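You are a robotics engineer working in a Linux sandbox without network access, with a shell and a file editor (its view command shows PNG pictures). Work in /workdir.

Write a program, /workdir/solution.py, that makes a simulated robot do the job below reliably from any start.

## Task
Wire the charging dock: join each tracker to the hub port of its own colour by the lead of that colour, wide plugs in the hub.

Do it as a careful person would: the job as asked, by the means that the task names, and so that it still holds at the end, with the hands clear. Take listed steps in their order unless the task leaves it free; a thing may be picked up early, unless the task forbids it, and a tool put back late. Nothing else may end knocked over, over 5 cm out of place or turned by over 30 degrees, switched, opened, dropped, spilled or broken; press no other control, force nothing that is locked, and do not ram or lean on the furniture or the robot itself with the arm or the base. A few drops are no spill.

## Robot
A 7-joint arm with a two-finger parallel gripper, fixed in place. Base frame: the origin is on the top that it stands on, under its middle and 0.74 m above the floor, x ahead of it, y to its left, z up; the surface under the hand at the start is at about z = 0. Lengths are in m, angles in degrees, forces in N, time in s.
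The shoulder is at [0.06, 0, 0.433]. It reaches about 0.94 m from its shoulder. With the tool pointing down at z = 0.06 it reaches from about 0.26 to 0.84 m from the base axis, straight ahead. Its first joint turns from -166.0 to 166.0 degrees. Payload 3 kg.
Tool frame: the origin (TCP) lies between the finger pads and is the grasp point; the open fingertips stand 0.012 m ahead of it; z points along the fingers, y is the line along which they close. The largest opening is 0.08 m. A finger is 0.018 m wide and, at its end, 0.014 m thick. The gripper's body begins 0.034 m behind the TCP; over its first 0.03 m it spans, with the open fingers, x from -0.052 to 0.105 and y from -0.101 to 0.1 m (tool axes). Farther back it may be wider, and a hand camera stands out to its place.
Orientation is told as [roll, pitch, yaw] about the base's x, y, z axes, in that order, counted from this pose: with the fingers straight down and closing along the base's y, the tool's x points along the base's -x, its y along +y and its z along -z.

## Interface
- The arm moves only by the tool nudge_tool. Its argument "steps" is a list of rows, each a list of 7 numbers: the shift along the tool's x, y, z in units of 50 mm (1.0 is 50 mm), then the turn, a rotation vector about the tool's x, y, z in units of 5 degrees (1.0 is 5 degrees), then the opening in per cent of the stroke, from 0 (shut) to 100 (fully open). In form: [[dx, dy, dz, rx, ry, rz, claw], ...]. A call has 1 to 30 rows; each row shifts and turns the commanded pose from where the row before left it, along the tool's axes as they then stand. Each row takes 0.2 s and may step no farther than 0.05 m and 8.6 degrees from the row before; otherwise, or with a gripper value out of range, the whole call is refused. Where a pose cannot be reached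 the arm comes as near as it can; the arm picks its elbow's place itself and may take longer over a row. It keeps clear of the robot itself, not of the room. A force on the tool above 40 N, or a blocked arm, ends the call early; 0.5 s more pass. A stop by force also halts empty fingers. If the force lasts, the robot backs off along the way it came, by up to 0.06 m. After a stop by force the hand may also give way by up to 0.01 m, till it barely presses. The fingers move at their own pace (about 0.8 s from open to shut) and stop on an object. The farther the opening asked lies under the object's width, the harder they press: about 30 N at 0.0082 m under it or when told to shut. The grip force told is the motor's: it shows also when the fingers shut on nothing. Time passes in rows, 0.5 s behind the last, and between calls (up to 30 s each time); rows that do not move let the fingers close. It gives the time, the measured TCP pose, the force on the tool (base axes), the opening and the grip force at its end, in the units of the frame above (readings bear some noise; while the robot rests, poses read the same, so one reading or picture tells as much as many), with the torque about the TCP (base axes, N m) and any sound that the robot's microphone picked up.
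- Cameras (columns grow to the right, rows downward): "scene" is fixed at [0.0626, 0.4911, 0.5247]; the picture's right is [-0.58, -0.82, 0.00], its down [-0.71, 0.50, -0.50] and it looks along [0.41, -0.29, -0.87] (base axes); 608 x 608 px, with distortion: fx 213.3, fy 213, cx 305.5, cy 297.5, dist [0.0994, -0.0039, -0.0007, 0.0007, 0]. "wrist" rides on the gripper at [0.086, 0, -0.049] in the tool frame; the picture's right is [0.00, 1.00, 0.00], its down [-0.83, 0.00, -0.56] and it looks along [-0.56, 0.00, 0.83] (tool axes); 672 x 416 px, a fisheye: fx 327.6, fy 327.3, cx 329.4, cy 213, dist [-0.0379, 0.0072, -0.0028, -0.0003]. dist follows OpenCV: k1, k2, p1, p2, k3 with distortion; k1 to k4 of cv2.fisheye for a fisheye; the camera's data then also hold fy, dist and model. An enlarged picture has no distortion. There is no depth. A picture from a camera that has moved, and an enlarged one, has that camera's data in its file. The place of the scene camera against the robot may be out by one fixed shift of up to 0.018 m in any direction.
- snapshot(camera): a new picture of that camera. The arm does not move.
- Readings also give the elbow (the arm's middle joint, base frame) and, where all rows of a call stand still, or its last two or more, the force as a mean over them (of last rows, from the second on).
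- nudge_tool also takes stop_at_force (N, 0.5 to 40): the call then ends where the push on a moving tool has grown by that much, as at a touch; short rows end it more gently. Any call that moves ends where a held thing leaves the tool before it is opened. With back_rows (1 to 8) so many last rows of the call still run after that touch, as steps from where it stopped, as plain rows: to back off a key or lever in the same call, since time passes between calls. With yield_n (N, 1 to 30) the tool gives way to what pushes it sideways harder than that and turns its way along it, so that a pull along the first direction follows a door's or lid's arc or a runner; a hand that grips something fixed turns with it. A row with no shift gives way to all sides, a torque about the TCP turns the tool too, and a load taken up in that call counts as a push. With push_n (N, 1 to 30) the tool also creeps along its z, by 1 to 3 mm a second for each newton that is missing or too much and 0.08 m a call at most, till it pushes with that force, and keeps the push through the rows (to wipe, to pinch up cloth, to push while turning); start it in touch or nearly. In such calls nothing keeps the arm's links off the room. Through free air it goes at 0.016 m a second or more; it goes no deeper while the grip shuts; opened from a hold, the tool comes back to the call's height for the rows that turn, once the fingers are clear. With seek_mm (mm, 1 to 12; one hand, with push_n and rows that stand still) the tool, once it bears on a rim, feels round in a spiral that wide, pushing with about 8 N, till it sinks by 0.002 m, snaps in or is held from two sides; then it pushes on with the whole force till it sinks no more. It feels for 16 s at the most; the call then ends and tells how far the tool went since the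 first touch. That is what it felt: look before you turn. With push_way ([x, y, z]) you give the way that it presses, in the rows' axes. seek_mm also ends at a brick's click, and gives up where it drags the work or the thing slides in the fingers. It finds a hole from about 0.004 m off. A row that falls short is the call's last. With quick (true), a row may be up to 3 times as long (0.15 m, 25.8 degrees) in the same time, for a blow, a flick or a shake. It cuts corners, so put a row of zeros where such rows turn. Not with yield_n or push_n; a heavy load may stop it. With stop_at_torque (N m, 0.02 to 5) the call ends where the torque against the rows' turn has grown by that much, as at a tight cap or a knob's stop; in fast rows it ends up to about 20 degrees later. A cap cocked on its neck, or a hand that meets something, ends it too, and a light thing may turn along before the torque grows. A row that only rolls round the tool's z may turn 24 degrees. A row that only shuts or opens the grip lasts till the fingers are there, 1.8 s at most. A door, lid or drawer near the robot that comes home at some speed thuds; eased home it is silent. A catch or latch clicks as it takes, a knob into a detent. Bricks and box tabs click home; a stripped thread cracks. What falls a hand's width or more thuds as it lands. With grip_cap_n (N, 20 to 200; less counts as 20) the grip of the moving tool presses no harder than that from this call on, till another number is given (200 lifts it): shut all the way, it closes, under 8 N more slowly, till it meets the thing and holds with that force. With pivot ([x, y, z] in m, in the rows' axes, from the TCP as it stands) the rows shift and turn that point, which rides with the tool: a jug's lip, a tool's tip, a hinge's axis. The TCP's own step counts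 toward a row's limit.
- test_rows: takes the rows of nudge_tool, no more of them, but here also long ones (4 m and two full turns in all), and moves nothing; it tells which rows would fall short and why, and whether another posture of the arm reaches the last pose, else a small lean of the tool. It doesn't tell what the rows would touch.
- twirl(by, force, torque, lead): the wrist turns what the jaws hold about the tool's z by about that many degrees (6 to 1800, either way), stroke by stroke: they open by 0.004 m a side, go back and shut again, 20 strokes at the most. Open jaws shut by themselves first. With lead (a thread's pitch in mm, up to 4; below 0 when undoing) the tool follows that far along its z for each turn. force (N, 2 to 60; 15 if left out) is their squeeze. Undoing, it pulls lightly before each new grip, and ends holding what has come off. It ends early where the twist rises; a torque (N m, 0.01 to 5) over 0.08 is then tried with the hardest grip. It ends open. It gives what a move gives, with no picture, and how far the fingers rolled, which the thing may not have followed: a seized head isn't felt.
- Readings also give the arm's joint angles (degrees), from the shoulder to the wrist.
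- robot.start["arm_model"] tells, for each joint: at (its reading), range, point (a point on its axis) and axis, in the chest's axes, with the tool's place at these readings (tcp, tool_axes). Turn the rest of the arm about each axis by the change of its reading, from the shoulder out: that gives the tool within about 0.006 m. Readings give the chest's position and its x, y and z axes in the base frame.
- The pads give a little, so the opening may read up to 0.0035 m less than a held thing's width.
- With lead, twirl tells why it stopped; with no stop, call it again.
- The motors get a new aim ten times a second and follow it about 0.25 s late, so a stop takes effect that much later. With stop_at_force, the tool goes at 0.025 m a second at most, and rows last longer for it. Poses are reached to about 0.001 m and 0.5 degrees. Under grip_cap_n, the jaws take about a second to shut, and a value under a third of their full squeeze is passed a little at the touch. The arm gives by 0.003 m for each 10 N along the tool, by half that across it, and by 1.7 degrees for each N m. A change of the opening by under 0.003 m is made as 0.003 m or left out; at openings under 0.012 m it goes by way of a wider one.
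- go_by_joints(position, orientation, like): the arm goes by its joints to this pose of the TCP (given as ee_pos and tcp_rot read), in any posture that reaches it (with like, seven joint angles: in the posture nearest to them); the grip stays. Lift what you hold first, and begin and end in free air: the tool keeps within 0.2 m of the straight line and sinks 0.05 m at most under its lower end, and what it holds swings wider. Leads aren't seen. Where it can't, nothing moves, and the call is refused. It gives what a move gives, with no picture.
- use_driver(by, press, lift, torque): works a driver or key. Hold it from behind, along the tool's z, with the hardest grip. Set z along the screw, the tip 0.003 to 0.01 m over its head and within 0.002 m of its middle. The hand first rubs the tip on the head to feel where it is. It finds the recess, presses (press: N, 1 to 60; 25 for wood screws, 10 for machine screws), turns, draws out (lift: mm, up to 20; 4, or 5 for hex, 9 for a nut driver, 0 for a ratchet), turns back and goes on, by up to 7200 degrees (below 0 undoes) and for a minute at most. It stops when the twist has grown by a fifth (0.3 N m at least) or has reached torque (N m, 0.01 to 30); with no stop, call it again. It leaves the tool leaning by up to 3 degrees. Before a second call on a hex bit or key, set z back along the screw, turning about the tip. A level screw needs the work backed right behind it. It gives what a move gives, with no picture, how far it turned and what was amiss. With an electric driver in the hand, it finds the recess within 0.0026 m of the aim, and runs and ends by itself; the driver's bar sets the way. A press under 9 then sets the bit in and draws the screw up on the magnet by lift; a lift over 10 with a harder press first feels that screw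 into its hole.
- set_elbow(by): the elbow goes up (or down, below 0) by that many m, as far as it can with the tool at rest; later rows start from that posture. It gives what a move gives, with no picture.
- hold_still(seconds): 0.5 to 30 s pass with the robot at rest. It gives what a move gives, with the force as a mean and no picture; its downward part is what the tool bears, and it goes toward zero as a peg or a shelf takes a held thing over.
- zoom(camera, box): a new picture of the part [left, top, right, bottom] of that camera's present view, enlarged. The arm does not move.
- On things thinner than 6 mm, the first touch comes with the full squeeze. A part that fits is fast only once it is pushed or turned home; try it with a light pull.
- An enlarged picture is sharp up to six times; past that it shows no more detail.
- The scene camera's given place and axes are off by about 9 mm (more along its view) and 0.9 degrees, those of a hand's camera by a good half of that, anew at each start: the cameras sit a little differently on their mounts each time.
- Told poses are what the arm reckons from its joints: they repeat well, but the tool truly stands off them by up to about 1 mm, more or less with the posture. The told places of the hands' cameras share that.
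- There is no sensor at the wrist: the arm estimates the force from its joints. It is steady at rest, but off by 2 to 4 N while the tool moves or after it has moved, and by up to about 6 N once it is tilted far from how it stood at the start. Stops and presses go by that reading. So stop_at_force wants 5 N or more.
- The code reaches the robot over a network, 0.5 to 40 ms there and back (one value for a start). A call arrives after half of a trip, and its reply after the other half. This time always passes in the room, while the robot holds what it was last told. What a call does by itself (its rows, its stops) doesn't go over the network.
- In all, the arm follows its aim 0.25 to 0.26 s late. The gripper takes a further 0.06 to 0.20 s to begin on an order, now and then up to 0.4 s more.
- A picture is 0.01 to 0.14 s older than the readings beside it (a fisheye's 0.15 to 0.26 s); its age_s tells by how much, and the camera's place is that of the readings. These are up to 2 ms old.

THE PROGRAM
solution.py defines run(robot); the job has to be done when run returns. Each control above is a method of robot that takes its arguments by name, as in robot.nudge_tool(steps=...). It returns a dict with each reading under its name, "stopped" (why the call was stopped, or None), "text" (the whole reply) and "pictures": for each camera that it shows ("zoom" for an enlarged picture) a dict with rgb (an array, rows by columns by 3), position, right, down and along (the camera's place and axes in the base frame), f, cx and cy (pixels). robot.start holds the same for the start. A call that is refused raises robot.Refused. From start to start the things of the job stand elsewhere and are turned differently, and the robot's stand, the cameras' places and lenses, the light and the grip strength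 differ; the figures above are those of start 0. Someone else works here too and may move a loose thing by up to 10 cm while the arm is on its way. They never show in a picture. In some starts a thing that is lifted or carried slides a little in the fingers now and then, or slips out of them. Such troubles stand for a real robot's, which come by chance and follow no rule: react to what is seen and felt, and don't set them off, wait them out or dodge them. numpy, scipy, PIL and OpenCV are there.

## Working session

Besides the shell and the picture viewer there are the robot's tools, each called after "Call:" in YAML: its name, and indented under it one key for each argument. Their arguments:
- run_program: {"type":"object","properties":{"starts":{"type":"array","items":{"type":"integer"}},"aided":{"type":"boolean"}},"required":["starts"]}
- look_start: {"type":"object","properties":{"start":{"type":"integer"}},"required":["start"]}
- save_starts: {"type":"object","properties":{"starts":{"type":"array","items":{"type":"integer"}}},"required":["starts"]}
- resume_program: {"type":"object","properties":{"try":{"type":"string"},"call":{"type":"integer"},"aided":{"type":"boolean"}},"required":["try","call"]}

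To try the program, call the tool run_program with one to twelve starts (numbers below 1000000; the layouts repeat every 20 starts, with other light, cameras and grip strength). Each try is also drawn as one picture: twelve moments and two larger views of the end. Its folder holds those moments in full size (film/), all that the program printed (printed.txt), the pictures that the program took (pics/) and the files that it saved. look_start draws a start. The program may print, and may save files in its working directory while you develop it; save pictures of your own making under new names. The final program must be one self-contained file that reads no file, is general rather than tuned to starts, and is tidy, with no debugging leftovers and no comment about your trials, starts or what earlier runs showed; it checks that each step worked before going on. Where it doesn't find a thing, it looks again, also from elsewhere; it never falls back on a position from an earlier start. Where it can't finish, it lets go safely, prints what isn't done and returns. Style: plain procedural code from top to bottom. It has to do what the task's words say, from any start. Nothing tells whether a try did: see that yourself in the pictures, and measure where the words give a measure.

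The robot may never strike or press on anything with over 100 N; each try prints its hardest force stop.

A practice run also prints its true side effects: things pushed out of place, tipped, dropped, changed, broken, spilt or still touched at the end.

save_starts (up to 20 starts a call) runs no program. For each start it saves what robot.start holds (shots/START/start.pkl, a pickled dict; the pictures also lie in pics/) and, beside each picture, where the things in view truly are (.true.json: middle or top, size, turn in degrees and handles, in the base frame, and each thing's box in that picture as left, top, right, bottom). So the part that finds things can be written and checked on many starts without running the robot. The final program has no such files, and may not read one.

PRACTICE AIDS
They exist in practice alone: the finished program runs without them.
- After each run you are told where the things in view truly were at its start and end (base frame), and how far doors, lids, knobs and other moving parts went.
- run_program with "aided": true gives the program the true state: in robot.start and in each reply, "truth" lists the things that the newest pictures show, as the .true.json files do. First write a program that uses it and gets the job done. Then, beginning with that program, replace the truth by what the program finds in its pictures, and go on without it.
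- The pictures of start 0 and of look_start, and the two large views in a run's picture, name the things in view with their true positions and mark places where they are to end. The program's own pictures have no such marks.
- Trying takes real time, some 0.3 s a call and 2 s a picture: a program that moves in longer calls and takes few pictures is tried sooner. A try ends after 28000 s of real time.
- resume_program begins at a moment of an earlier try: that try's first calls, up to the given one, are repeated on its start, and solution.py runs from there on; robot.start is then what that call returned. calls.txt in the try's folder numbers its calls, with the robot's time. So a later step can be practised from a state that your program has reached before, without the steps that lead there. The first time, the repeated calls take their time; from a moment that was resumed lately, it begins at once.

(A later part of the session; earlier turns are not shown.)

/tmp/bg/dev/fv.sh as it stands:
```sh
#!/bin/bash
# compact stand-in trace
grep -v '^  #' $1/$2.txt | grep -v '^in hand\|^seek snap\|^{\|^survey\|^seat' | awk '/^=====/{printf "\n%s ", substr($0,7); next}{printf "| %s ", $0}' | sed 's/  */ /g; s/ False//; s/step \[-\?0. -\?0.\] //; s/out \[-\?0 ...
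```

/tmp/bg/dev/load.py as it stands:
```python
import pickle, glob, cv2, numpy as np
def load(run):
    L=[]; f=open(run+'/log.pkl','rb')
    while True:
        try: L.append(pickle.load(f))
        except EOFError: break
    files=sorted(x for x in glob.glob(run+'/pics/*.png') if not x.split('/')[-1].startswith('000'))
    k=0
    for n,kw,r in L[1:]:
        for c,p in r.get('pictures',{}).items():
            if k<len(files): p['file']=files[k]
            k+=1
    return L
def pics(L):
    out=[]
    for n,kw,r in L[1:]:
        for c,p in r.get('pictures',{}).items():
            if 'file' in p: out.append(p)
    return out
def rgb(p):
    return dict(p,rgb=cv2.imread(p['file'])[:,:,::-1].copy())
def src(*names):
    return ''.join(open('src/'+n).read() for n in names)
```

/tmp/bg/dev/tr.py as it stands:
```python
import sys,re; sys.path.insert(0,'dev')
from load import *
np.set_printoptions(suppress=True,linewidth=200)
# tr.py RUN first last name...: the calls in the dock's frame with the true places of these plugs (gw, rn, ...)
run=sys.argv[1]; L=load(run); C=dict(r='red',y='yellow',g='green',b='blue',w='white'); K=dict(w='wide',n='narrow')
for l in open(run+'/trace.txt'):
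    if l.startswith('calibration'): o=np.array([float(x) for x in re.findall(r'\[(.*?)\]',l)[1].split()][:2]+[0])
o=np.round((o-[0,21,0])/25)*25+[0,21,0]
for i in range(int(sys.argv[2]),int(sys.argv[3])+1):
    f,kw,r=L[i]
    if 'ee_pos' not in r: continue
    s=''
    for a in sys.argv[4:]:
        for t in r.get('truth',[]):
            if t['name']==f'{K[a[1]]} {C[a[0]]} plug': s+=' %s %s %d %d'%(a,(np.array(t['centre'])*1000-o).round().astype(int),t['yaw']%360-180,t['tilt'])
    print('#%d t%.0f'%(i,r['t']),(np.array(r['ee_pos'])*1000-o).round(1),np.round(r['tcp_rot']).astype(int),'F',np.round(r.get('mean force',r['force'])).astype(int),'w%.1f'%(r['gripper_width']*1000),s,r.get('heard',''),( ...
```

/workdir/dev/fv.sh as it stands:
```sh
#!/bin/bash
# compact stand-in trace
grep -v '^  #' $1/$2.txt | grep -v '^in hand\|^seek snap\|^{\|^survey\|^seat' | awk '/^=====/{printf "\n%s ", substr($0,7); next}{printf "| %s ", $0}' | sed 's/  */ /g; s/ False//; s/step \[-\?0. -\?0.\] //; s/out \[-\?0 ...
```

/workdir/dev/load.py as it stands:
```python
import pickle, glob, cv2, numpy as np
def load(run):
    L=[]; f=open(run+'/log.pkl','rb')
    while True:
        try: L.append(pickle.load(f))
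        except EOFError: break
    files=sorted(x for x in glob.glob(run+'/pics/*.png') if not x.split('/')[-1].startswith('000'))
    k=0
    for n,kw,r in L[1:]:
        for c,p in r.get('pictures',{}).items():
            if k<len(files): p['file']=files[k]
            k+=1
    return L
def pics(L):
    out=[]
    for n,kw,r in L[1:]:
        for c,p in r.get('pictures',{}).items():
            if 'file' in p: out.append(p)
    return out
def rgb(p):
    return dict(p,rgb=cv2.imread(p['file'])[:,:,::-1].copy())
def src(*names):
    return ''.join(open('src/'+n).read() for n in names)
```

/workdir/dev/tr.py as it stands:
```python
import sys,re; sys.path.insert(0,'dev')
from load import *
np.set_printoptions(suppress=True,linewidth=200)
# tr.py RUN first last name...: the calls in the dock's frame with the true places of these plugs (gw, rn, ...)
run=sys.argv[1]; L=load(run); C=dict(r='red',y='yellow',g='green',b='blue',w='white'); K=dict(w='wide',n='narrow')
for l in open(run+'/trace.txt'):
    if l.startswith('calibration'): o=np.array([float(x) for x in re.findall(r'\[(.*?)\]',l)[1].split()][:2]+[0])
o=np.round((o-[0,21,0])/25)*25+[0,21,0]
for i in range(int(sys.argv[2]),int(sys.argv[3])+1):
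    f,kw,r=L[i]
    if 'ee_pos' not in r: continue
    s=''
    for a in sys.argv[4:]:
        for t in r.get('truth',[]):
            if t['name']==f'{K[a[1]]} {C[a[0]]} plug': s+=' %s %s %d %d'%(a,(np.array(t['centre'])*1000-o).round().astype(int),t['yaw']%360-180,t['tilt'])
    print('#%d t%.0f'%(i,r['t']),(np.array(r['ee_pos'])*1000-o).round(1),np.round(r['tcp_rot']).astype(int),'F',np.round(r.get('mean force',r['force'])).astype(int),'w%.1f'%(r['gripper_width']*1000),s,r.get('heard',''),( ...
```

View /tmp/m.png

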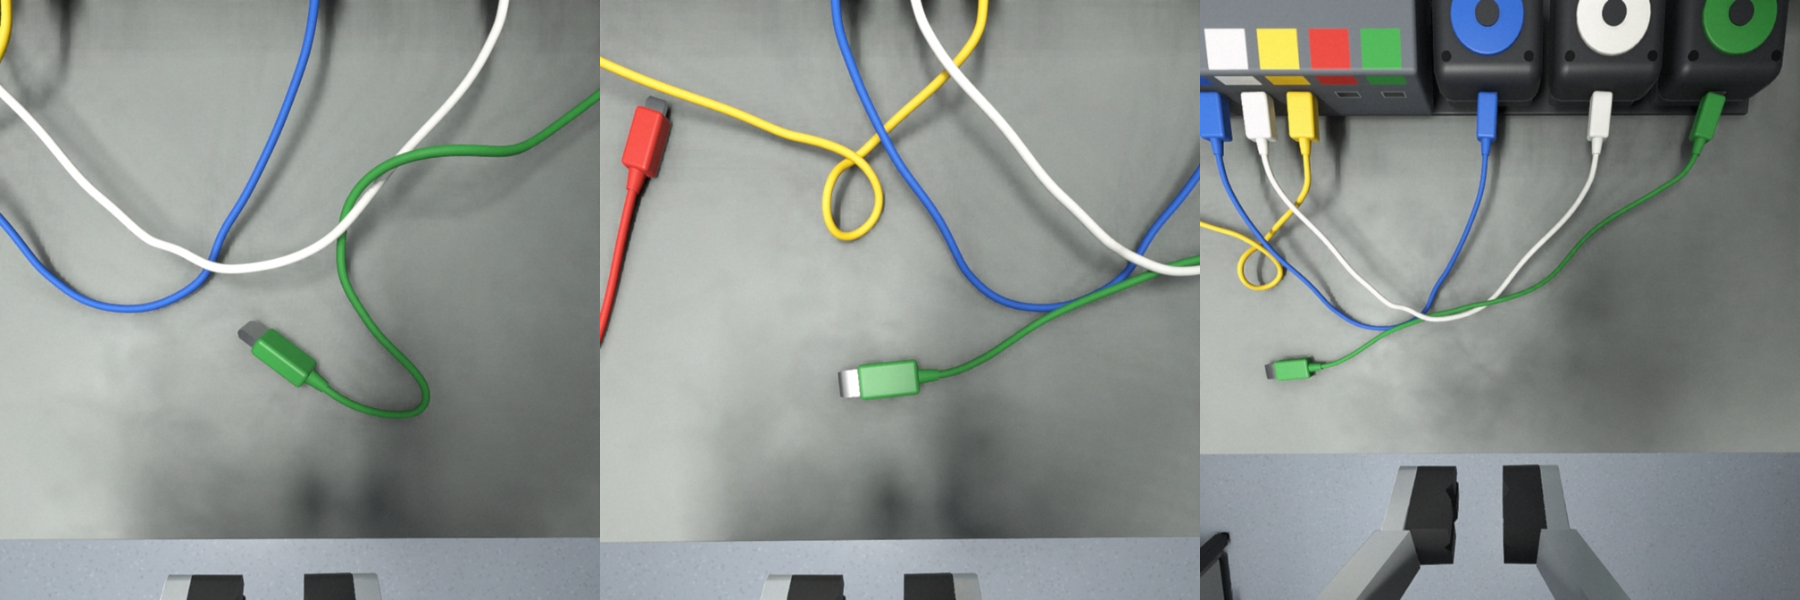

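```bash
cd /workdir; pgrep -af fake.py | head; for n in o1 o5 o0; do echo "== $n"; cat /tmp/$n.log 2>/dev/null; done; ls runs | tail -3
```

```text
== o1
0 OK   ops 10 pops 0 t 240 hard 0 cpu 199
1 OK   ops 12 pops 0 t 248 hard 11 cpu 240
2 OK   ops 14 pops 0 t 291 hard 0 cpu 245
3 OK   ops 20 pops 0 t 357 hard 18 cpu 365
4 OK   ops 16 pops 1 t 331 hard 21 cpu 307
5 OK   ops 20 pops 2 t 396 hard 28 cpu 354
6 OK   ops 18 pops 1 t 392 hard 14 cpu 279
7 OK   ops 14 pops 0 t 287 hard 13 cpu 339
8 FAIL bn  ops 23 pops 0 t 423 hard 19 cpu 483
9 OK   ops 20 pops 1 t 398 hard 12 cpu 302
10 OK   ops 14 pops 0 t 313 hard 0 cpu 286
11 OK   ops 11 pops 0 t 269 hard 0 cpu 233
12 OK   ops 12 pops 0 t 278 hard 0 cpu 230
14 OK   ops 11 pops 0 t 262 hard 0 cpu 203
13 OK   ops 19 pops 0 t 405 hard 11 cpu 501
15 OK   ops 14 pops 0 t 293 hard 8 cpu 243
16 OK   ops 12 pops 0 t 282 hard 8 cpu 196
17 OK   ops 12 pops 0 t 277 hard 8 cpu 236
18 OK   ops 13 pops 0 t 296 hard 14 cpu 206
19 OK   ops 19 pops 1 t 392 hard 43 cpu 386
== o5
0 OK   ops 10 pops 0 t 239 hard 7 cpu 172
1 OK   ops 11 pops 0 t 258 hard 0 cpu 220
2 OK   ops 12 pops 0 t 275 hard 0 cpu 216
3 OK   ops 17 pops 0 t 330 hard 13 cpu 287
4 OK   ops 17 pops 1 t 366 hard 17 cpu 284
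5 OK   ops 12 pops 0 t 282 hard 0 cpu 188
6 OK   ops 22 pops 0 t 417 hard 17 cpu 247
7 OK   ops 27 pops 0 t 446 hard 20 cpu 416
8 FAIL bn  ops 21 pops 1 t 447 hard 14 cpu 377
9 OK   ops 19 pops 0 t 370 hard 12 cpu 242
10 OK   ops 12 pops 0 t 285 hard 12 cpu 212
11 FAIL rn  ops 22 pops 0 t 430 hard 42 cpu 310
== o0
015_start50
016_start44
017_start44
```

```bash
cd /workdir; for n in 3 4 5 6 8 9 13 19; do echo "--- $n"; dev/fv.sh /tmp/o1 $n 190 | sed 's/ price/ p/; s/| \[held\] \([a-z]*\)\(wide\|narrow\) //' | awk '{ if ($0 ~ /failed|put down|pop|no port/) print; else if (NF) printf "%s%s%s ok; ", $1,substr($2,1,1),substr($3,1,1) }'; echo; done
```

```text
--- 3
0gn ok; 1gw ok; 2yn ok; 3yw ok; 4bw ok; 5 blue narrow 0.99 [-156.7 28. ] -47 -0.34 | grip body at 1 tilt 35 turn 30 open 32 p 1.40 | take failed 7.3 
6 blue narrow 0.99 [-156. 28.8] -48 -0.34 | grip body at 1 tilt 35 turn 30 open 32 p 2.90 | take failed 6.5 
7 blue narrow 0.99 [-155.3 29.6] -48 -0.33 | grip cord at -24 tilt 20 turn 22 open 18 out [45. 40.] p 4.31 | take failed 11.2 
8 blue narrow 1.0 [-154.8 30.1] -48 -0.33 | grip body at 1 tilt 35 turn 30 open 32 p 4.96 | take failed 5.5 0.0143 
9ww ok; 10 white narrow 0.75 [-217.9 124.6] -71 0.05 | grip body at 0 tilt 25 open 18 run-in 31 p 1.59 | put down [-155. 100.] -34 
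11wn ok; 12rn ok; 13 red wide 0.52 [183.2 31.3] -170 True -0.09 | grip any at 20 tilt 7 turn -180 open 15 out [1. 8.] p 27.23 refused 2 | take failed 6.6 
14 red wide 0.0 [185.6 34.6] 10 0.0 | grip cord at -44 tilt 7 open 12 out [-11. 59.] p 4.03 | [held] red1 | put down [205. 170.] 0 
15rw ok; 16 blue narrow 0.99 [-151.1 30.6] -47 -0.34 | grip any at -12 tilt 7 turn -30 roll 11 open 32 p 4.73 | [held] | put down [-125. 80.] -34 
17 blue narrow 0.99 [-149.7 27.1] -49 -0.43 | grip body at 1 tilt 35 turn 30 roll 4 open 32 p 2.34 | take failed 3.7 0.0139 
18 blue narrow 0.99 [-150.4 28.1] -44 -0.35 | grip cord at -52 tilt 20 turn 4 open 12 out [41. 44.] p 4.65 | [held] blue13 | take failed 0.1 0.0015 
19bn ok; 
--- 4
0gn ok; 1gw ok; 2yn ok; 3yw ok; 4bw ok; 5bn ok; 6 white wide 0.92 [-239.1 20.5] -13 0.32 | grip any at -24 tilt 30 open 12 p 3.66 | [pop] ('green', 'narrow') | [held] white0 | put down [-185. 80.] 17 
7gn ok; 8ww ok; 9 white narrow 0.88 [-182.5 43.5] -48 -0.13 | grip body at 0 tilt 25 turn 10 roll 4 open 22 p 0.29 | put down [-170. 100.] -34 
10wn ok; 11rn ok; 12 red wide 1.0 [202. 47.5] 16 0.33 | grip collar at -23 tilt 7 open 12 run-in -2 p 1.10 | take failed 5.4 
13 red wide 1.0 [202. 46.4] 19 0.44 | grip collar at -23 tilt 7 open 12 run-in -2 out [-12. 35.] p 2.96 | take failed 22.9 
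14 red wide 1.0 [201.8 45.5] 20 0.44 | grip cord at -20 tilt 7 open 12 out [-20. 57.] p 3.86 | [held] red0 | put down [205. 170.] 0 
15rw ok; 
--- 5
0gn ok; 1gw ok; 2yn ok; 3yw ok; 4bw ok; 5bn ok; 6ww ok; 7 white narrow 0.73 [-216.9 125.6] -72 -0.08 | grip body at 0 tilt 14 open 18 run-in 31 p 1.57 | put down [-170. 80.] -34 
8wn ok; 9 red narrow 1.0 [169.5 23.2] 8 -0.5 | grip collar at -23 tilt 7 open 12 run-in -2 p 1.98 | take failed 3.5 0.0034 | [pop] ('yellow', 'narrow') 
10 yellow narrow 0.8 [183.6 36. ] 55 True -0.22 | grip cord at -64 tilt 7 turn -9 open 12 out [-47. 37.] p 4.33 | [held] | take failed 0.0 0.0 
11 yellow narrow 0.75 [177. 49.1] 59 True -0.25 | grip any at 20 tilt 7 roll -11 open 15 p 3.84 | put down [-50. 80.] 0 | [pop] ('green', 'wide') 
12 green wide 1.0 [-54.3 24.3] 31 0.3 | grip body at 0 tilt 25 roll -4 open 22 p 0.17 | take failed 5.2 
13 green wide 1.0 [-54.4 24.3] 32 0.3 | grip body at 0 tilt 25 roll -4 open 22 p 1.88 | take failed 5.4 
14gw ok; 15yn ok; 16rn ok; 17 red wide 1.0 [214.5 20.4] 13 0.31 | grip cord at -24 tilt 7 open 12 out [-14. 58.] p 3.79 | take failed 8.3 
18 red wide 1.0 [213.2 20.5] 13 0.31 | grip cord at -28 tilt 7 open 12 out [-14. 58.] p 5.35 | [held] red0 | put down [220. 120.] 17 
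19rw ok; 
--- 6
0gn ok; 1gw ok; 2yn ok; 3yw ok; 4bw ok; 5 blue narrow 0.99 [-158.5 22.4] -45 -0.44 | grip body at 1 tilt 35 turn 30 open 32 p 1.40 | take failed 11.4 
6 blue narrow 0.99 [-158.4 22.3] -45 -0.49 | grip body at 1 tilt 35 turn 30 open 32 p 2.90 | take failed 11.0 
7 blue narrow 0.99 [-158.4 22.4] -45 -0.49 | grip cord at -56 tilt 7 turn 4 roll 3 open 12 out [42. 43.] p 4.39 | [held] blue13 | put down [-35. 120.] -17 | [pop] ('green', 'wide') 
8gw ok; 9bn ok; 10 white wide 0.95 [-263.4 71.2] 14 0.45 | grip cord at -16 tilt 7 open 12 out [-15. 58.] p 3.66 | [held] white0 | take failed -0.0 0.0015 
11ww ok; 12 white narrow 0.75 [-219.1 124.8] -74 0.07 | grip body at 0 tilt 25 open 18 run-in 21 p 1.35 | put down [-170. 80.] -34 
13wn ok; 14 red narrow 0.99 [218.4 19.9] 40 -0.35 | grip cord at -112 tilt 7 turn -4 open 12 out [-36. 48.] p 5.05 | [held] red10 | put down [115. 60.] -34 
15rn ok; 16 red wide 0.51 [183.8 23.3] 7 True -0.36 | grip cord at -48 tilt 7 open 12 out [-2. 60.] p 4.09 | [held] red1 | put down [220. 120.] 17 
17rw ok; 
--- 8
0gn ok; 1gw ok; 2 yellow narrow 0.99 [-66.2 113.3] 6 -0.45 | grip collar at -24 tilt 7 turn 8 open 21 run-in 12 out [-2. 19.] p 3.86 | [held] | take failed 3.2 0.0 
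3 yellow narrow 0.96 [-60. 110.3] 4 -0.4 | grip collar at -23 tilt 7 open 12 run-in -2 out [-2. 31.] p 2.98 | put down [-230. 170.] -34 
4yn ok; 5 yellow wide 0.84 [-10.8 82.9] -63 -0.44 | grip body at 0 tilt 14 roll 4 open 22 p 0.12 | [held] | take failed -0.0 0.0079 
6 yellow wide 0.75 [-12.6 82.7] -67 True -0.38 | grip any at 0 tilt 7 roll 8 open 15 p 3.31 | put down [235. 60.] 0 
7yw ok; 8bw ok; 9 blue narrow 0.99 [-157.8 25.1] -43 -0.34 | grip body at 1 tilt 35 turn 30 open 32 p 1.40 | take failed 13.3 
10 blue narrow 0.99 [-156.4 24.5] -44 -0.36 | grip body at 1 tilt 35 turn 30 open 32 p 2.90 | take failed 13.3 
11 blue narrow 0.99 [-154.3 23.4] -44 -0.47 | grip body at 1 tilt 35 turn 30 open 32 p 4.42 | take failed 13.3 
12 blue narrow 0.99 [-152.1 22.4] -44 -0.46 | grip cord at -52 tilt 20 turn 4 open 12 out [40. 44.] p 4.87 | [held] blue13 | take failed 0.0 0.0015 
13 white wide 0.96 [-214.3 34.8] 20 0.38 | grip cord at -64 tilt 7 open 12 out [-21. 56.] p 4.33 | [held] white2 | put down [-185. 80.] 0 
14ww ok; 15wn ok; 16 red narrow 1.0 [-64.7 105.9] -28 -0.51 | grip collar at -23 tilt 7 open 12 run-in -2 out [19. 36.] p 2.87 | take failed 5.4 
17 red narrow 1.0 [-64.4 104.3] -27 -0.5 | grip cord at -60 tilt 7 turn 4 open 12 out [26. 54.] p 4.39 | [held] red14 | put down [ 25. 145.] -17 
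18rn ok; 19 red wide 0.83 [163.6 72.8] 25 0.27 | grip cord at -40 tilt 7 turn 9 open 12 out [-26. 54.] p 3.97 | [held] red1 | put down [190. 170.] 0 
20rw ok; 21 blue narrow 0.87 [-81.4 53.1] -36 -0.41 | grip cord at -28 tilt 7 open 12 out [35. 48.] p 5.50 | [held] blue15 | take failed 0.0 0.0015 
22 blue narrow 0.78 [-64.2 71.6] -29 -0.36 | grip any at -24 tilt 7 turn -15 open 24 out [14. 25.] p 3.88 | put down [-50. 170.] -17 | Not done: these plugs are not i

--- 9
0gn ok; 1gw ok; 2yn ok; 3yw ok; 4 blue narrow 1.0 [-121.6 40.1] 38 -0.5 | grip body at 0 tilt 25 turn -19 roll -4 open 27 p 0.66 | take failed 15.5 
5bw ok; 6 blue narrow 0.97 [-114.1 30.5] -35 -0.42 | grip body at 1 tilt 35 turn 19 open 27 p 0.79 | take failed 7.2 
7 blue narrow 0.99 [-114.2 30.6] -36 -0.38 | grip body at 1 tilt 35 turn 19 open 27 p 2.29 | take failed 7.3 
8 blue narrow 0.99 [-114.2 30.6] -36 -0.38 | grip body at 1 tilt 35 turn 19 open 27 p 3.81 | take failed 7.3 
9 blue narrow 0.99 [-114.2 30.6] -36 -0.38 | grip cord at -68 tilt 7 turn 4 open 12 out [33. 50.] p 4.61 | [held] blue13 | put down [-80. 145.] -34 
10 white wide 0.86 [-247.4 64.2] 27 0.28 | grip cord at -20 tilt 7 open 12 out [-28. 53.] p 3.67 | [held] white0 | take failed 0.0 0.0015 
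11ww ok; 12 white narrow 0.76 [-215.1 129.9] -71 0.12 | grip body at 0 tilt 25 turn 10 open 22 run-in 30 p 1.47 | put down [-170. 80.] -34 
13wn ok; 14rn ok; 15rw ok; 16 blue narrow 0.44 [-94.3 144.9] -73 True -0.41 | grip cord at -40 tilt 20 open 12 out [56. 22.] p 4.14 | [held] blue14 | put down [ -5. 145.] 0 
17 blue narrow 0.86 [-65.8 158.7] -64 -0.37 | grip body at 0 tilt 14 turn -10 open 22 run-in 21 out [27. 13.] p 3.37 | [pop] ('white', 'wide') 
18 white wide 0.88 [-66.6 103.5] 53 0.39 | grip any at 20 tilt 30 open 22 p 3.82 | put down [-35. 100.] 34 
19ww ok; 
--- 13
0gn ok; 1 green wide 1.0 [17.1 74.8] 62 0.44 | grip body at 0 tilt 14 roll -4 open 22 p 0.12 | put down [-50. 60.] 17 
2gw ok; 3 yellow narrow 0.84 [-110.3 114.5] -11 -0.35 | grip collar at -23 tilt 7 open 12 run-in -2 out [10. 49.] p 2.48 | take failed 6.0 
4 yellow narrow 0.86 [-109.9 112. ] -11 -0.37 | grip collar at -23 tilt 7 open 12 run-in -2 out [10. 50.] p 3.93 | [held] | take failed 3.7 0.0 
5 yellow narrow 0.86 [-103. 102.] -6 -0.37 | grip cord at -76 tilt 7 turn -50 open 12 out [22. 56.] p 4.57 | [held] yellow3 | put down [-50. 145.] 52 
6yn ok; 7 yellow wide 0.64 [-106.1 98.6] -81 0.25 | grip body at 0 tilt 25 roll 4 open 22 p 1.85 | put down [235. 60.] 0 
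8yw ok; 9bw ok; 10bn ok; 11 white wide 0.96 [-231.4 77.2] -29 0.45 | grip cord at -92 tilt 7 open 12 out [29. 53.] p 4.75 | [held] white4 | put down [-185. 80.] 17 
12ww ok; 13 white narrow 0.87 [-180.4 43.4] -47 -0.15 | grip body at 0 tilt 25 turn 10 roll 4 open 22 p 0.29 | put down [-170. 100.] -34 
14wn ok; 15rn ok; 16 red wide 0.8 [173.7 47.3] -1 0.28 | grip cord at -28 tilt 7 turn 4 open 12 out [-1. 60.] p 3.79 | [held] red0 | take failed 0.0 0.0015 
17 red wide 1.0 [165.4 44.5] -2 0.42 | grip cord at -32 tilt 7 turn 4 open 12 out [ 2. 60.] p 5.35 | [held] red1 | put down [205. 170.] 0 
18rw ok; 
--- 19
0gn ok; 1 green wide 1.0 [ 14.6 108.5] 73 0.44 | grip body at 0 tilt 14 open 22 p 0.00 | put down [-50. 60.] 17 
2gw ok; 3yn ok; 4yw ok; 5 blue wide 1.0 [-102. 77.6] 16 0.44 | grip body at 0 tilt 25 open 22 run-in 31 p 1.58 | take failed inf 
6 blue wide 1.0 [-101.6 76.4] 16 0.45 | grip body at 0 tilt 25 open 22 run-in 31 p 3.02 | take failed inf 
7 blue wide 1.0 [-101.1 74.7] 16 0.33 | grip collar at -23 tilt 7 open 22 run-in 48 p 3.43 | put down [-20. 120.] 34 
8bw ok; 9bn ok; 10 white wide 0.76 [-202. 106.7] 34 0.18 | grip collar at -23 tilt 7 open 22 run-in 36 out [-29. 43.] p 2.98 | take failed 0.0 0.0045 | [pop] ('green', 'narrow') 
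11gn ok; 12ww ok; 13 white narrow 0.79 [-216.6 125.6] -72 0.12 | grip body at 0 tilt 14 open 18 run-in 30 p 1.60 | put down [-170. 80.] -34 
14wn ok; 15 red narrow 0.95 [169.9 77.9] 32 -0.51 | grip cord at -96 tilt 7 turn -18 open 18 out [-33. 50.] p 5.45 | [held] | take failed -0.0 0.0 
16 red narrow 1.0 [166.1 73.6] 31 -0.5 | grip collar at -23 tilt 7 open 12 run-in -2 out [-27. 44.] p 4.04 | put down [130. 60.] -17 
17rn ok; 18rw ok; 
```

```bash
cd /workdir; python3 - <<'E'
import sys; sys.path.insert(0,'dev')
from load import *
for run in ['015_start47','015_start50','015_start44','014_start43','011_start0','011_start5']:
    L=load('runs/'+run); T={}
    for f,kw,r in L:
        for t in r.get('truth',[]) or []: T[t['name']]=t
    print(run,[(n.split()[1][0]+n[0],int(t['yaw']%180 if t['yaw']%180<90 else t['yaw']%180-180),t['tilt']-90,round(t['centre'][1]*1000),[round(z*1000) for z in t['foot_top_z']]) for n,t in T.items() if 'plug' in n and t['centre'][2]>0.025])
E
python3 dev/tr.py runs/015_start44 22 60 yn | grep ' yn ' | cut -c1-130; grep -A12 '^#\?.*#425' runs/015_start44/trace.txt | cut -c1-150 | head -40
```

```text
015_start47 [('rw', 0, 0, 284, [29, 39]), ('rn', 1, 0, 286, [30, 39]), ('yw', -2, 1, 285, [29, 39]), ('yn', 1, 0, 286, [29, 39]), ('gw', 0, -1, 285, [29, 40]), ('gn', -1, 0, 286, [29, 39]), ('bw', 2, 0, 285, [29, 39]), ('bn', -1, 1, 286, [29, 39]), ('ww', 1, 0, 285, [29, 39]), ('wn', -3, 0, 286, [29, 39])]
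015_start50 [('rn', 1, 1, 286, [28, 39]), ('yw', -1, 0, 285, [29, 39]), ('yn', 3, 0, 286, [29, 39]), ('gw', 0, 0, 284, [29, 39]), ('gn', -1, 0, 286, [29, 39]), ('bw', 0, 1, 285, [28, 39]), ('bn', 0, 1, 286, [29, 39]), ('ww', 0, 0, 284, [30, 39]), ('wn', -3, 0, 286, [29, 39])]
015_start44 [('rw', 1, 0, 285, [30, 39]), ('rn', 2, 0, 286, [29, 39]), ('yw', -1, 1, 285, [29, 39]), ('yn', 12, 1, 287, [29, 39]), ('gn', -15, 0, 287, [29, 39]), ('bw', 4, 0, 285, [29, 39]), ('ww', 6, -4, 287, [29, 42])]
014_start43 [('rw', -1, 2, 235, [28, 39]), ('yw', -2, 0, 235, [29, 39]), ('yn', 4, 0, 236, [29, 39]), ('gw', -1, 1, 235, [29, 39]), ('gn', -2, 0, 236, [29, 39]), ('bw', 2, 0, 235, [29, 39]), ('bn', -3, 1, 236, [29, 39]), ('ww', 1, 0, 235, [29, 39]), ('wn', -4, -2, 236, [29, 40])]
011_start0 [('rw', 6, 0, 285, [29, 39]), ('rn', 40, -21, 282, [14, 44]), ('yn', -1, 4, 288, [27, 39]), ('gn', -1, 1, 289, [29, 39]), ('wn', 40, -3, 287, [30, 41])]
011_start5 [('yw', -6, -2, 289, [29, 40]), ('yn', 1, 1, 290, [29, 39]), ('gw', 1, 4, 285, [27, 39]), ('gn', -25, 1, 288, [29, 39]), ('wn', -7, 3, 290, [28, 39])]
#24 t33 [33.4 48.  56.9] [ 0 14 99] F [-1 -1  1] w18.3  yn [33 45  5] 8 90  
#25 t35 [33.4 47.7 14.4] [ 0 14 98] F [-1 -2  2] w18.3  yn [33 45  5] 8 90  
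#26 t37 [33.4 47.7 14.2] [ 0 14 99] F [-1 -2  2] w11.3  yn [34 45  5] 8 90  
#27 t39 [192.   59.5  90.4] [ 0 14 90] F [-2 -1  1] w11.3  yn [192  57  81] -1 90  
#29 t42 [189.6  30.6  39.6] [ 0 20 90] F [-2  2  1] w11.3  yn [190  26  31] 0 97  
#30 t48 [189.3  18.8  42.1] [ 0 18 91] F [-2 10  2] w11.3  yn [190  15  33] 0 94 snap row 3: it sank and bears again, or is held f
#31 t49 [189.3  18.8  42. ] [ 0 18 91] F [0 1 2] w15.6  yn [190  15  33] 0 94  
#32 t50 [188.7  20.3  90.3] [ 0 17 91] F [0 0 1] w15.6  yn [190  15  33] 0 94  
#33 t52 [190.9 122.2 132.2] [ 0 22 90] F [-1  0 -1] w15.6  yn [190  15  33] 0 94  
#35 t54 [124.6 137.2 132.6] [ 0 22 90] F [1 1 0] w15.6  yn [190  15  33] 0 94  
#38 t59 [112.5  45.6  57.8] [-4 14 58] F [-1  0  1] w22.6  yn [190  15  33] 0 94  
#39 t61 [113.2  45.3  15.9] [-4 14 58] F [-1  1  2] w22.6  yn [190  15  33] 0 94  
#40 t62 [113.3  45.3  16. ] [-4 14 58] F [-1  1  2] w15.2  yn [190  15  33] 0 94  
#41 t65 [ 1.2 59.  90.3] [ 0 14 90] F [0 1 2] w15.2  yn [190  15  33] 1 92  
#43 t67 [-0.3 29.5 44.4] [ 0 16 91] F [ 0 -1  1] w15.2  yn [189  15  33] 2 92  
#44 t73 [-0.8 21.5 44.1] [-1 16 91] F [-2  7  0] w15.2  yn [189  15  34] 2 91  row 3: it sank and bears again, or is held from t
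#45 t74 [-0.6 22.4 43.9] [-1 16 91] F [-1 -1  1] w19.1  yn [189  15  34] 2 91  
#46 t76 [ 1.  47.5 39.3] [ 0  5 90] F [-1  0  1] w3.5  yn [189  15  34] 2 91  
#47 t78 [ 1.  47.5 39.2] [ 0  5 90] F [-1  0  1] w11.7  yn [189  15  34] 2 91  
#48 t79 [ 1.2 49.1 91.1] [ 0  5 90] F [ 0 -1  1] w11.7  yn [189  15  34] 3 91  
#49 t81 [  0.5 122.2 133. ] [ 0 22 90] F [-1  0  0] w11.7  yn [189  15  34] 3 91  
#51 t84 [  1.  122.2 132.4] [ 0 22 90] F [1 2 1] w11.7  yn [189  15  34] 3 91  
#53 t87 [ 2.9 44.  63.2] [ 0  5 88] F [-1  0  2] w14.4  yn [189  15  34] 3 91  
#54 t89 [ 2.5 44.9 38.3] [ 0  5 88] F [0 0 1] w14.4  yn [189  15  34] 3 91  
#55 t89 [ 1.6 42.9 38.2] [ 0  5 88] F [0 1 1] w14.4  yn [189  15  34] 3 91  
#56 t90 [ 1.7 43.  38.2] [ 0  5 88] F [0 1 1] w5.1  yn [189  15  34] 3 91  
#57 t91 [ 1.1 43.  38.2] [ 0  5 90] F [-1 -1  1] w5.1  yn [189  15  34] 3 91  
#58 t93 [-0.3 39.3 39. ] [ 0  6 90] F [-6 32  0] w5.1  yn [189  15  34] 3 91 snap 
#59 t94 [-0.3 39.3 38.9] [ 0  6 90] F [-1  1  0] w5.1  yn [189  15  34] 3 91  
#60 t95 [-0.3 39.3 38.9] [ 0  6 90] F [-1  0  0] w12.1  yn [189  15  34] 3 90  
  #425 740.5 [0.2312, 0.3807, 0.1116] [0.7, 16.3, 96.9] F [2.2, -2.3, -0.9] w 0.0125 0.0 [43, 27, 21, 139, -33, 34, -4]  stopped in row 4: the force o
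  #426 zoom {'camera': 'wrist', 'box': [140, 0, 520, 380]}
seat green narrow 0.14 [ 0.3  8.1  0.  50.4  0. ]
seat white narrow 0.62 [-2.8  1.1  0.  65.2  0. ]
  #427 742.9 [0.3548, 0.3686, 0.1434] [0.0, 21.8, 90.3] F [-1.0, 1.4, 2.0] w 0.0222 0.0 [36, 28, 18, 127, -29, 48, -13] pop 
  #428 zoom {'camera': 'wrist', 'box': [140, 0, 520, 380]}
seat blue narrow 0.01 [ 0.5 -0.1  0.  19.2  0. ]
seat blue wide 0.88 [-1.6 -1.3 -0.  63.8  0. ]
seat red wide 0.75 [-0.7 -1.5  0.  16.3  0. ]
seat white wide 0.66 [-1.2  0.2  0.  92.7  0. ]
seat yellow wide 0.58 [ -0.3  -0.2   0.  -32.6   0. ]
  #429 745.7 [0.5661, 0.3683, 0.1428] [0.0, 21.8, 90.3] F [-0.4, -0.1, 0.7] w 0.0222 0.1 [30, 45, 12, 95, -30, 59, -32]  
  #430 zoom {'camera': 'wrist', 'box': [140, 0, 520, 380]}
```

View /workdir/runs/015_start47/film.png

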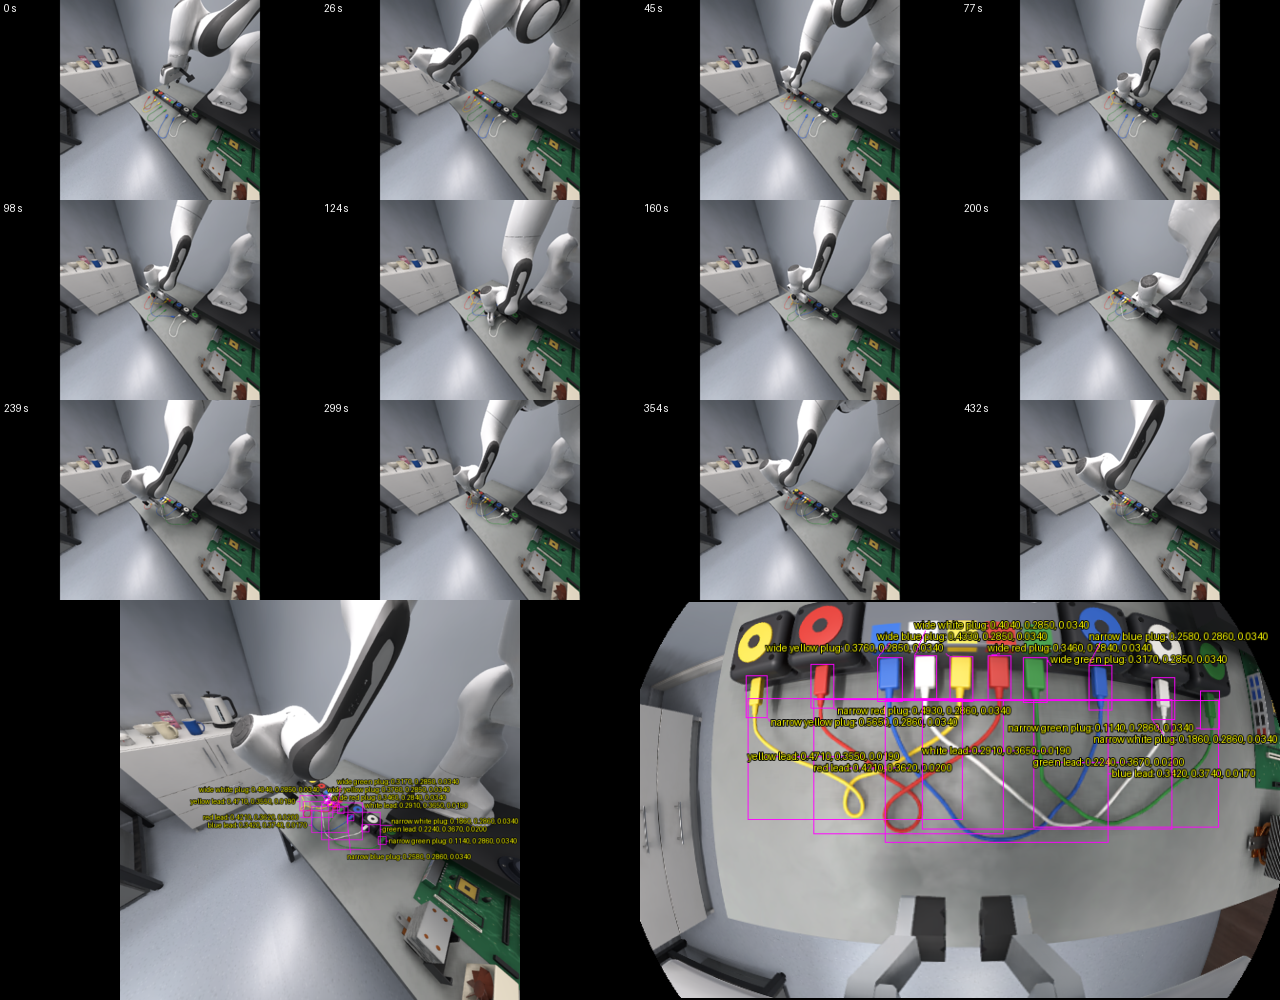

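```bash
cd /workdir; python3 - <<'E'
import sys; sys.path.insert(0,'dev')
from load import *
for run,names in [('015_start44',['narrow yellow','narrow green','narrow white','wide white']),('017_start44',['narrow green']),('015_start50',['narrow yellow','narrow red','wide yellow'])]:
  L=load('runs/'+run)
  for n in names:
    last=None; s=''
    for i,(f,kw,r) in enumerate(L):
        for t in r.get('truth',[]) or []:
            if t['name']==n+' plug' and t['centre'][2]>0.025 and t['centre'][1]<0.295:
                y=(t['yaw']+90)%180-90
                if last is None or abs(y-last)>=2: s+=' #%d:%d(%d)%s'%(i,y,t['centre'][1]*1000,r.get('heard','')); last=y
    print(run,n,s)
E
cat /tmp/o5.log | tail -8; cat /tmp/o0.log
```

```text
015_start44 narrow yellow  #30:0(286)snap #43:2(286) #169:4(286) #184:11(287) #185:13(287)
015_start44 narrow green  #172:0(286)snap #173:-2(286) #187:-7(287)thud #284:-5(287) #287:-3(287) #295:-1(287) #313:1(287) #315:-6(287) #316:-8(287) #393:-13(287) #395:-16(287)
015_start44 narrow white  #148:1(286)snap #158:-1(286) #166:-3(286) #422:-11(287)pop #424:-17(287) #425:-5(289)
015_start44 wide white  #130:3(289) #131:0(284)snap #204:2(285) #422:5(286)pop #425:7(287)
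017_start44 narrow green  #0:-6(287) #7:-9(287) #8:-16(287)
015_start50 narrow yellow  #203:0(286)snap #296:2(286)
015_start50 narrow red  #109:0(294)
015_start50 wide yellow  #220:0(289)
5 OK   ops 12 pops 0 t 282 hard 0 cpu 188
6 OK   ops 22 pops 0 t 417 hard 17 cpu 247
7 OK   ops 27 pops 0 t 446 hard 20 cpu 416
8 FAIL bn  ops 21 pops 1 t 447 hard 14 cpu 377
9 OK   ops 19 pops 0 t 370 hard 12 cpu 242
10 OK   ops 12 pops 0 t 285 hard 12 cpu 212
11 FAIL rn  ops 22 pops 0 t 430 hard 42 cpu 310
12 OK   ops 12 pops 0 t 275 hard 0 cpu 188cat: /tmp/o0.log: No such file or directory
```

```bash
cd /workdir; python3 - <<'E'
import sys; sys.path.insert(0,'dev')
from load import *
L=load('runs/015_start44')
print([j['range'] for j in L[0][2]['arm_model']['joints']] if 'joints' in L[0][2]['arm_model'] else L[0][2]['arm_model'])
for i in (25,39,98,183,200,215,249,311):
    r=L[i][2]
    if 'ee_pos' in r: print(i,r['ee_pos'],r['tcp_rot'],r['joint angles'],r["joints allow a turn about the tool's z of"])
import glob
for run in sorted(glob.glob('runs/01[345]*')):
  for f,kw,r in load(run):
    if f=='test_rows' and 'every row is in reach' not in r['text']: print(run,r['text'][:260]); break
E
```

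```text
{'at': [76.46, -4.51, 2.93, 142.03, 0.43, 42.46, 79.01], 'range': [[-164.0, 164.0], [-99.0, 99.0], [-164.0, 164.0], [6.0, 174.0], [-164.0, 164.0], [-33.0, 179.0], [-209.0, 119.0]], 'point': [[0.06, 0.0, 0.0], [0.06, 0.0, 0.0], [0.0542, -0.0242, 0.3151], [0.0693, 0.0567, 0.3215], [0.1292, 0.3712, 0.094], [0.1292, 0.3712, 0.094], [0.1458, 0.4576, -0.0129]], 'axis': [[0.0, 0.0, 1.0], [-0.9722, 0.2341, 0.0], [-0.0184, -0.0765, 0.9969], [-0.9829, 0.1842, -0.004], [0.1273, 0.6632, -0.7376], [-0.9819, 0.1896, 0.001], [-0.001, 0.0004, -1.0]], 'slides': [False, False, False, False, False, False, False], 'tcp': [0.1457, 0.4577, -0.1129], 'tool_axes': [[-1.0, -0.001, 0.001], [-0.001, 1.0, 0.0004], [-0.001, 0.0004, -1.0]]}
25 [0.4084, 0.3187, 0.0144] [0.0, 13.8, 98.5] [43.4, 44.7, -1.3, 125.8, -32.1, 20.2, -24.9] [210.0, -200.0]
39 [0.4882, 0.3163, 0.0159] [-4.1, 14.0, 57.9] [37.6, 49.3, -0.2, 112.6, -16.8, 30.9, -5.5] [170.0, -230.0]
183 [0.4703, 0.3715, 0.0181] [4.7, 25.1, 173.0] [40.9, 49.6, 0.9, 113.2, -81.6, 22.7, -52.4] [280.0, -150.0]
200 [0.3713, 0.3912, 0.0144] [0.0, 6.7, -156.2] [30.4, 49.0, 12.2, 121.9, -74.0, 11.3, -92.6] [320.0, -120.0]
215 [0.26, 0.4927, 0.0141] [0.0, 7.0, -156.3] [43.9, 51.8, 17.5, 116.7, -69.5, 18.4, -81.9] [300.0, -130.0]
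249 [0.5754, 0.3582, 0.0136] [-0.1, 7.3, 95.8] [26.0, 58.2, 9.5, 95.6, -27.9, 32.9, -40.2] [200.0, -180.0]
311 [0.2324, 0.4322, 0.0137] [0.0, 7.1, -14.0] [57.5, 44.8, 8.9, 132.6, 8.2, 4.5, 69.7] [90.0, -340.0]
runs/013_start28 would fall short: row 3, 4, 5 (row 3: joint 5 at its end (1 is at the shoulder); short by 0.002 m and 8.0 degrees; no clear posture reaches the last pose from here; it does with the tool turned by [3.0, 11.0, 10.0] degrees about the base axes)
```

```bash
cd /workdir; ls; ls src dev; wc -l src/*; cat dev/mk.sh; tail -5 /tmp/o5.log /tmp/o0.log; ps aux | grep -c fake
```

```text
MUJOCO_LOG.TXT
__pycache__
dev
pics
runs
shots
solution.py
src
start0
dev:
a.png
b.png
ba0.py
ba1.py
cv.py
e1.py
e10.py
e2.py
e3.py
e4.py
e5.py
e6.py
e7.py
e8.py
e9.py
ex1.py
fake.py
ff.py
fit.py
fv.sh
harness.py
inhand.py
ins.py
lay.py
layouts.pkl
lib0.py
load.py
m_scene0.png
m_scene1.png
m_wrist0.png
m_wrist1.png
mk.sh
mont.py
ord.sh
phys.py
pl0.py
pl1.py
rp.py
rv.sh
show.py
src_013
src_014
src_015
stub.py
sv.py
t1.py
t10.py
t2.py
t3.py
t4.py
t5.py
t6.py
t7.py
t8.py
t9.py
top0.py
tr.py
x0.py
x1.py
x2.py

src:
a_base.py
b_arm.py
c_dock.py
d_plugs.py
e_bench.py
f_grip.py
g_run.py
  146 src/a_base.py
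  112 src/b_arm.py
  199 src/c_dock.py
  198 src/d_plugs.py
  222 src/e_bench.py
  192 src/f_grip.py
  334 src/g_run.py
 1403 total
#!/bin/bash
cd /workdir; cat src/[a-z]_*.py "$@" dev/harness.py > solution.py; python3 -m py_compile solution.py && wc -l solution.py
4tail: option used in invalid context -- 5
```

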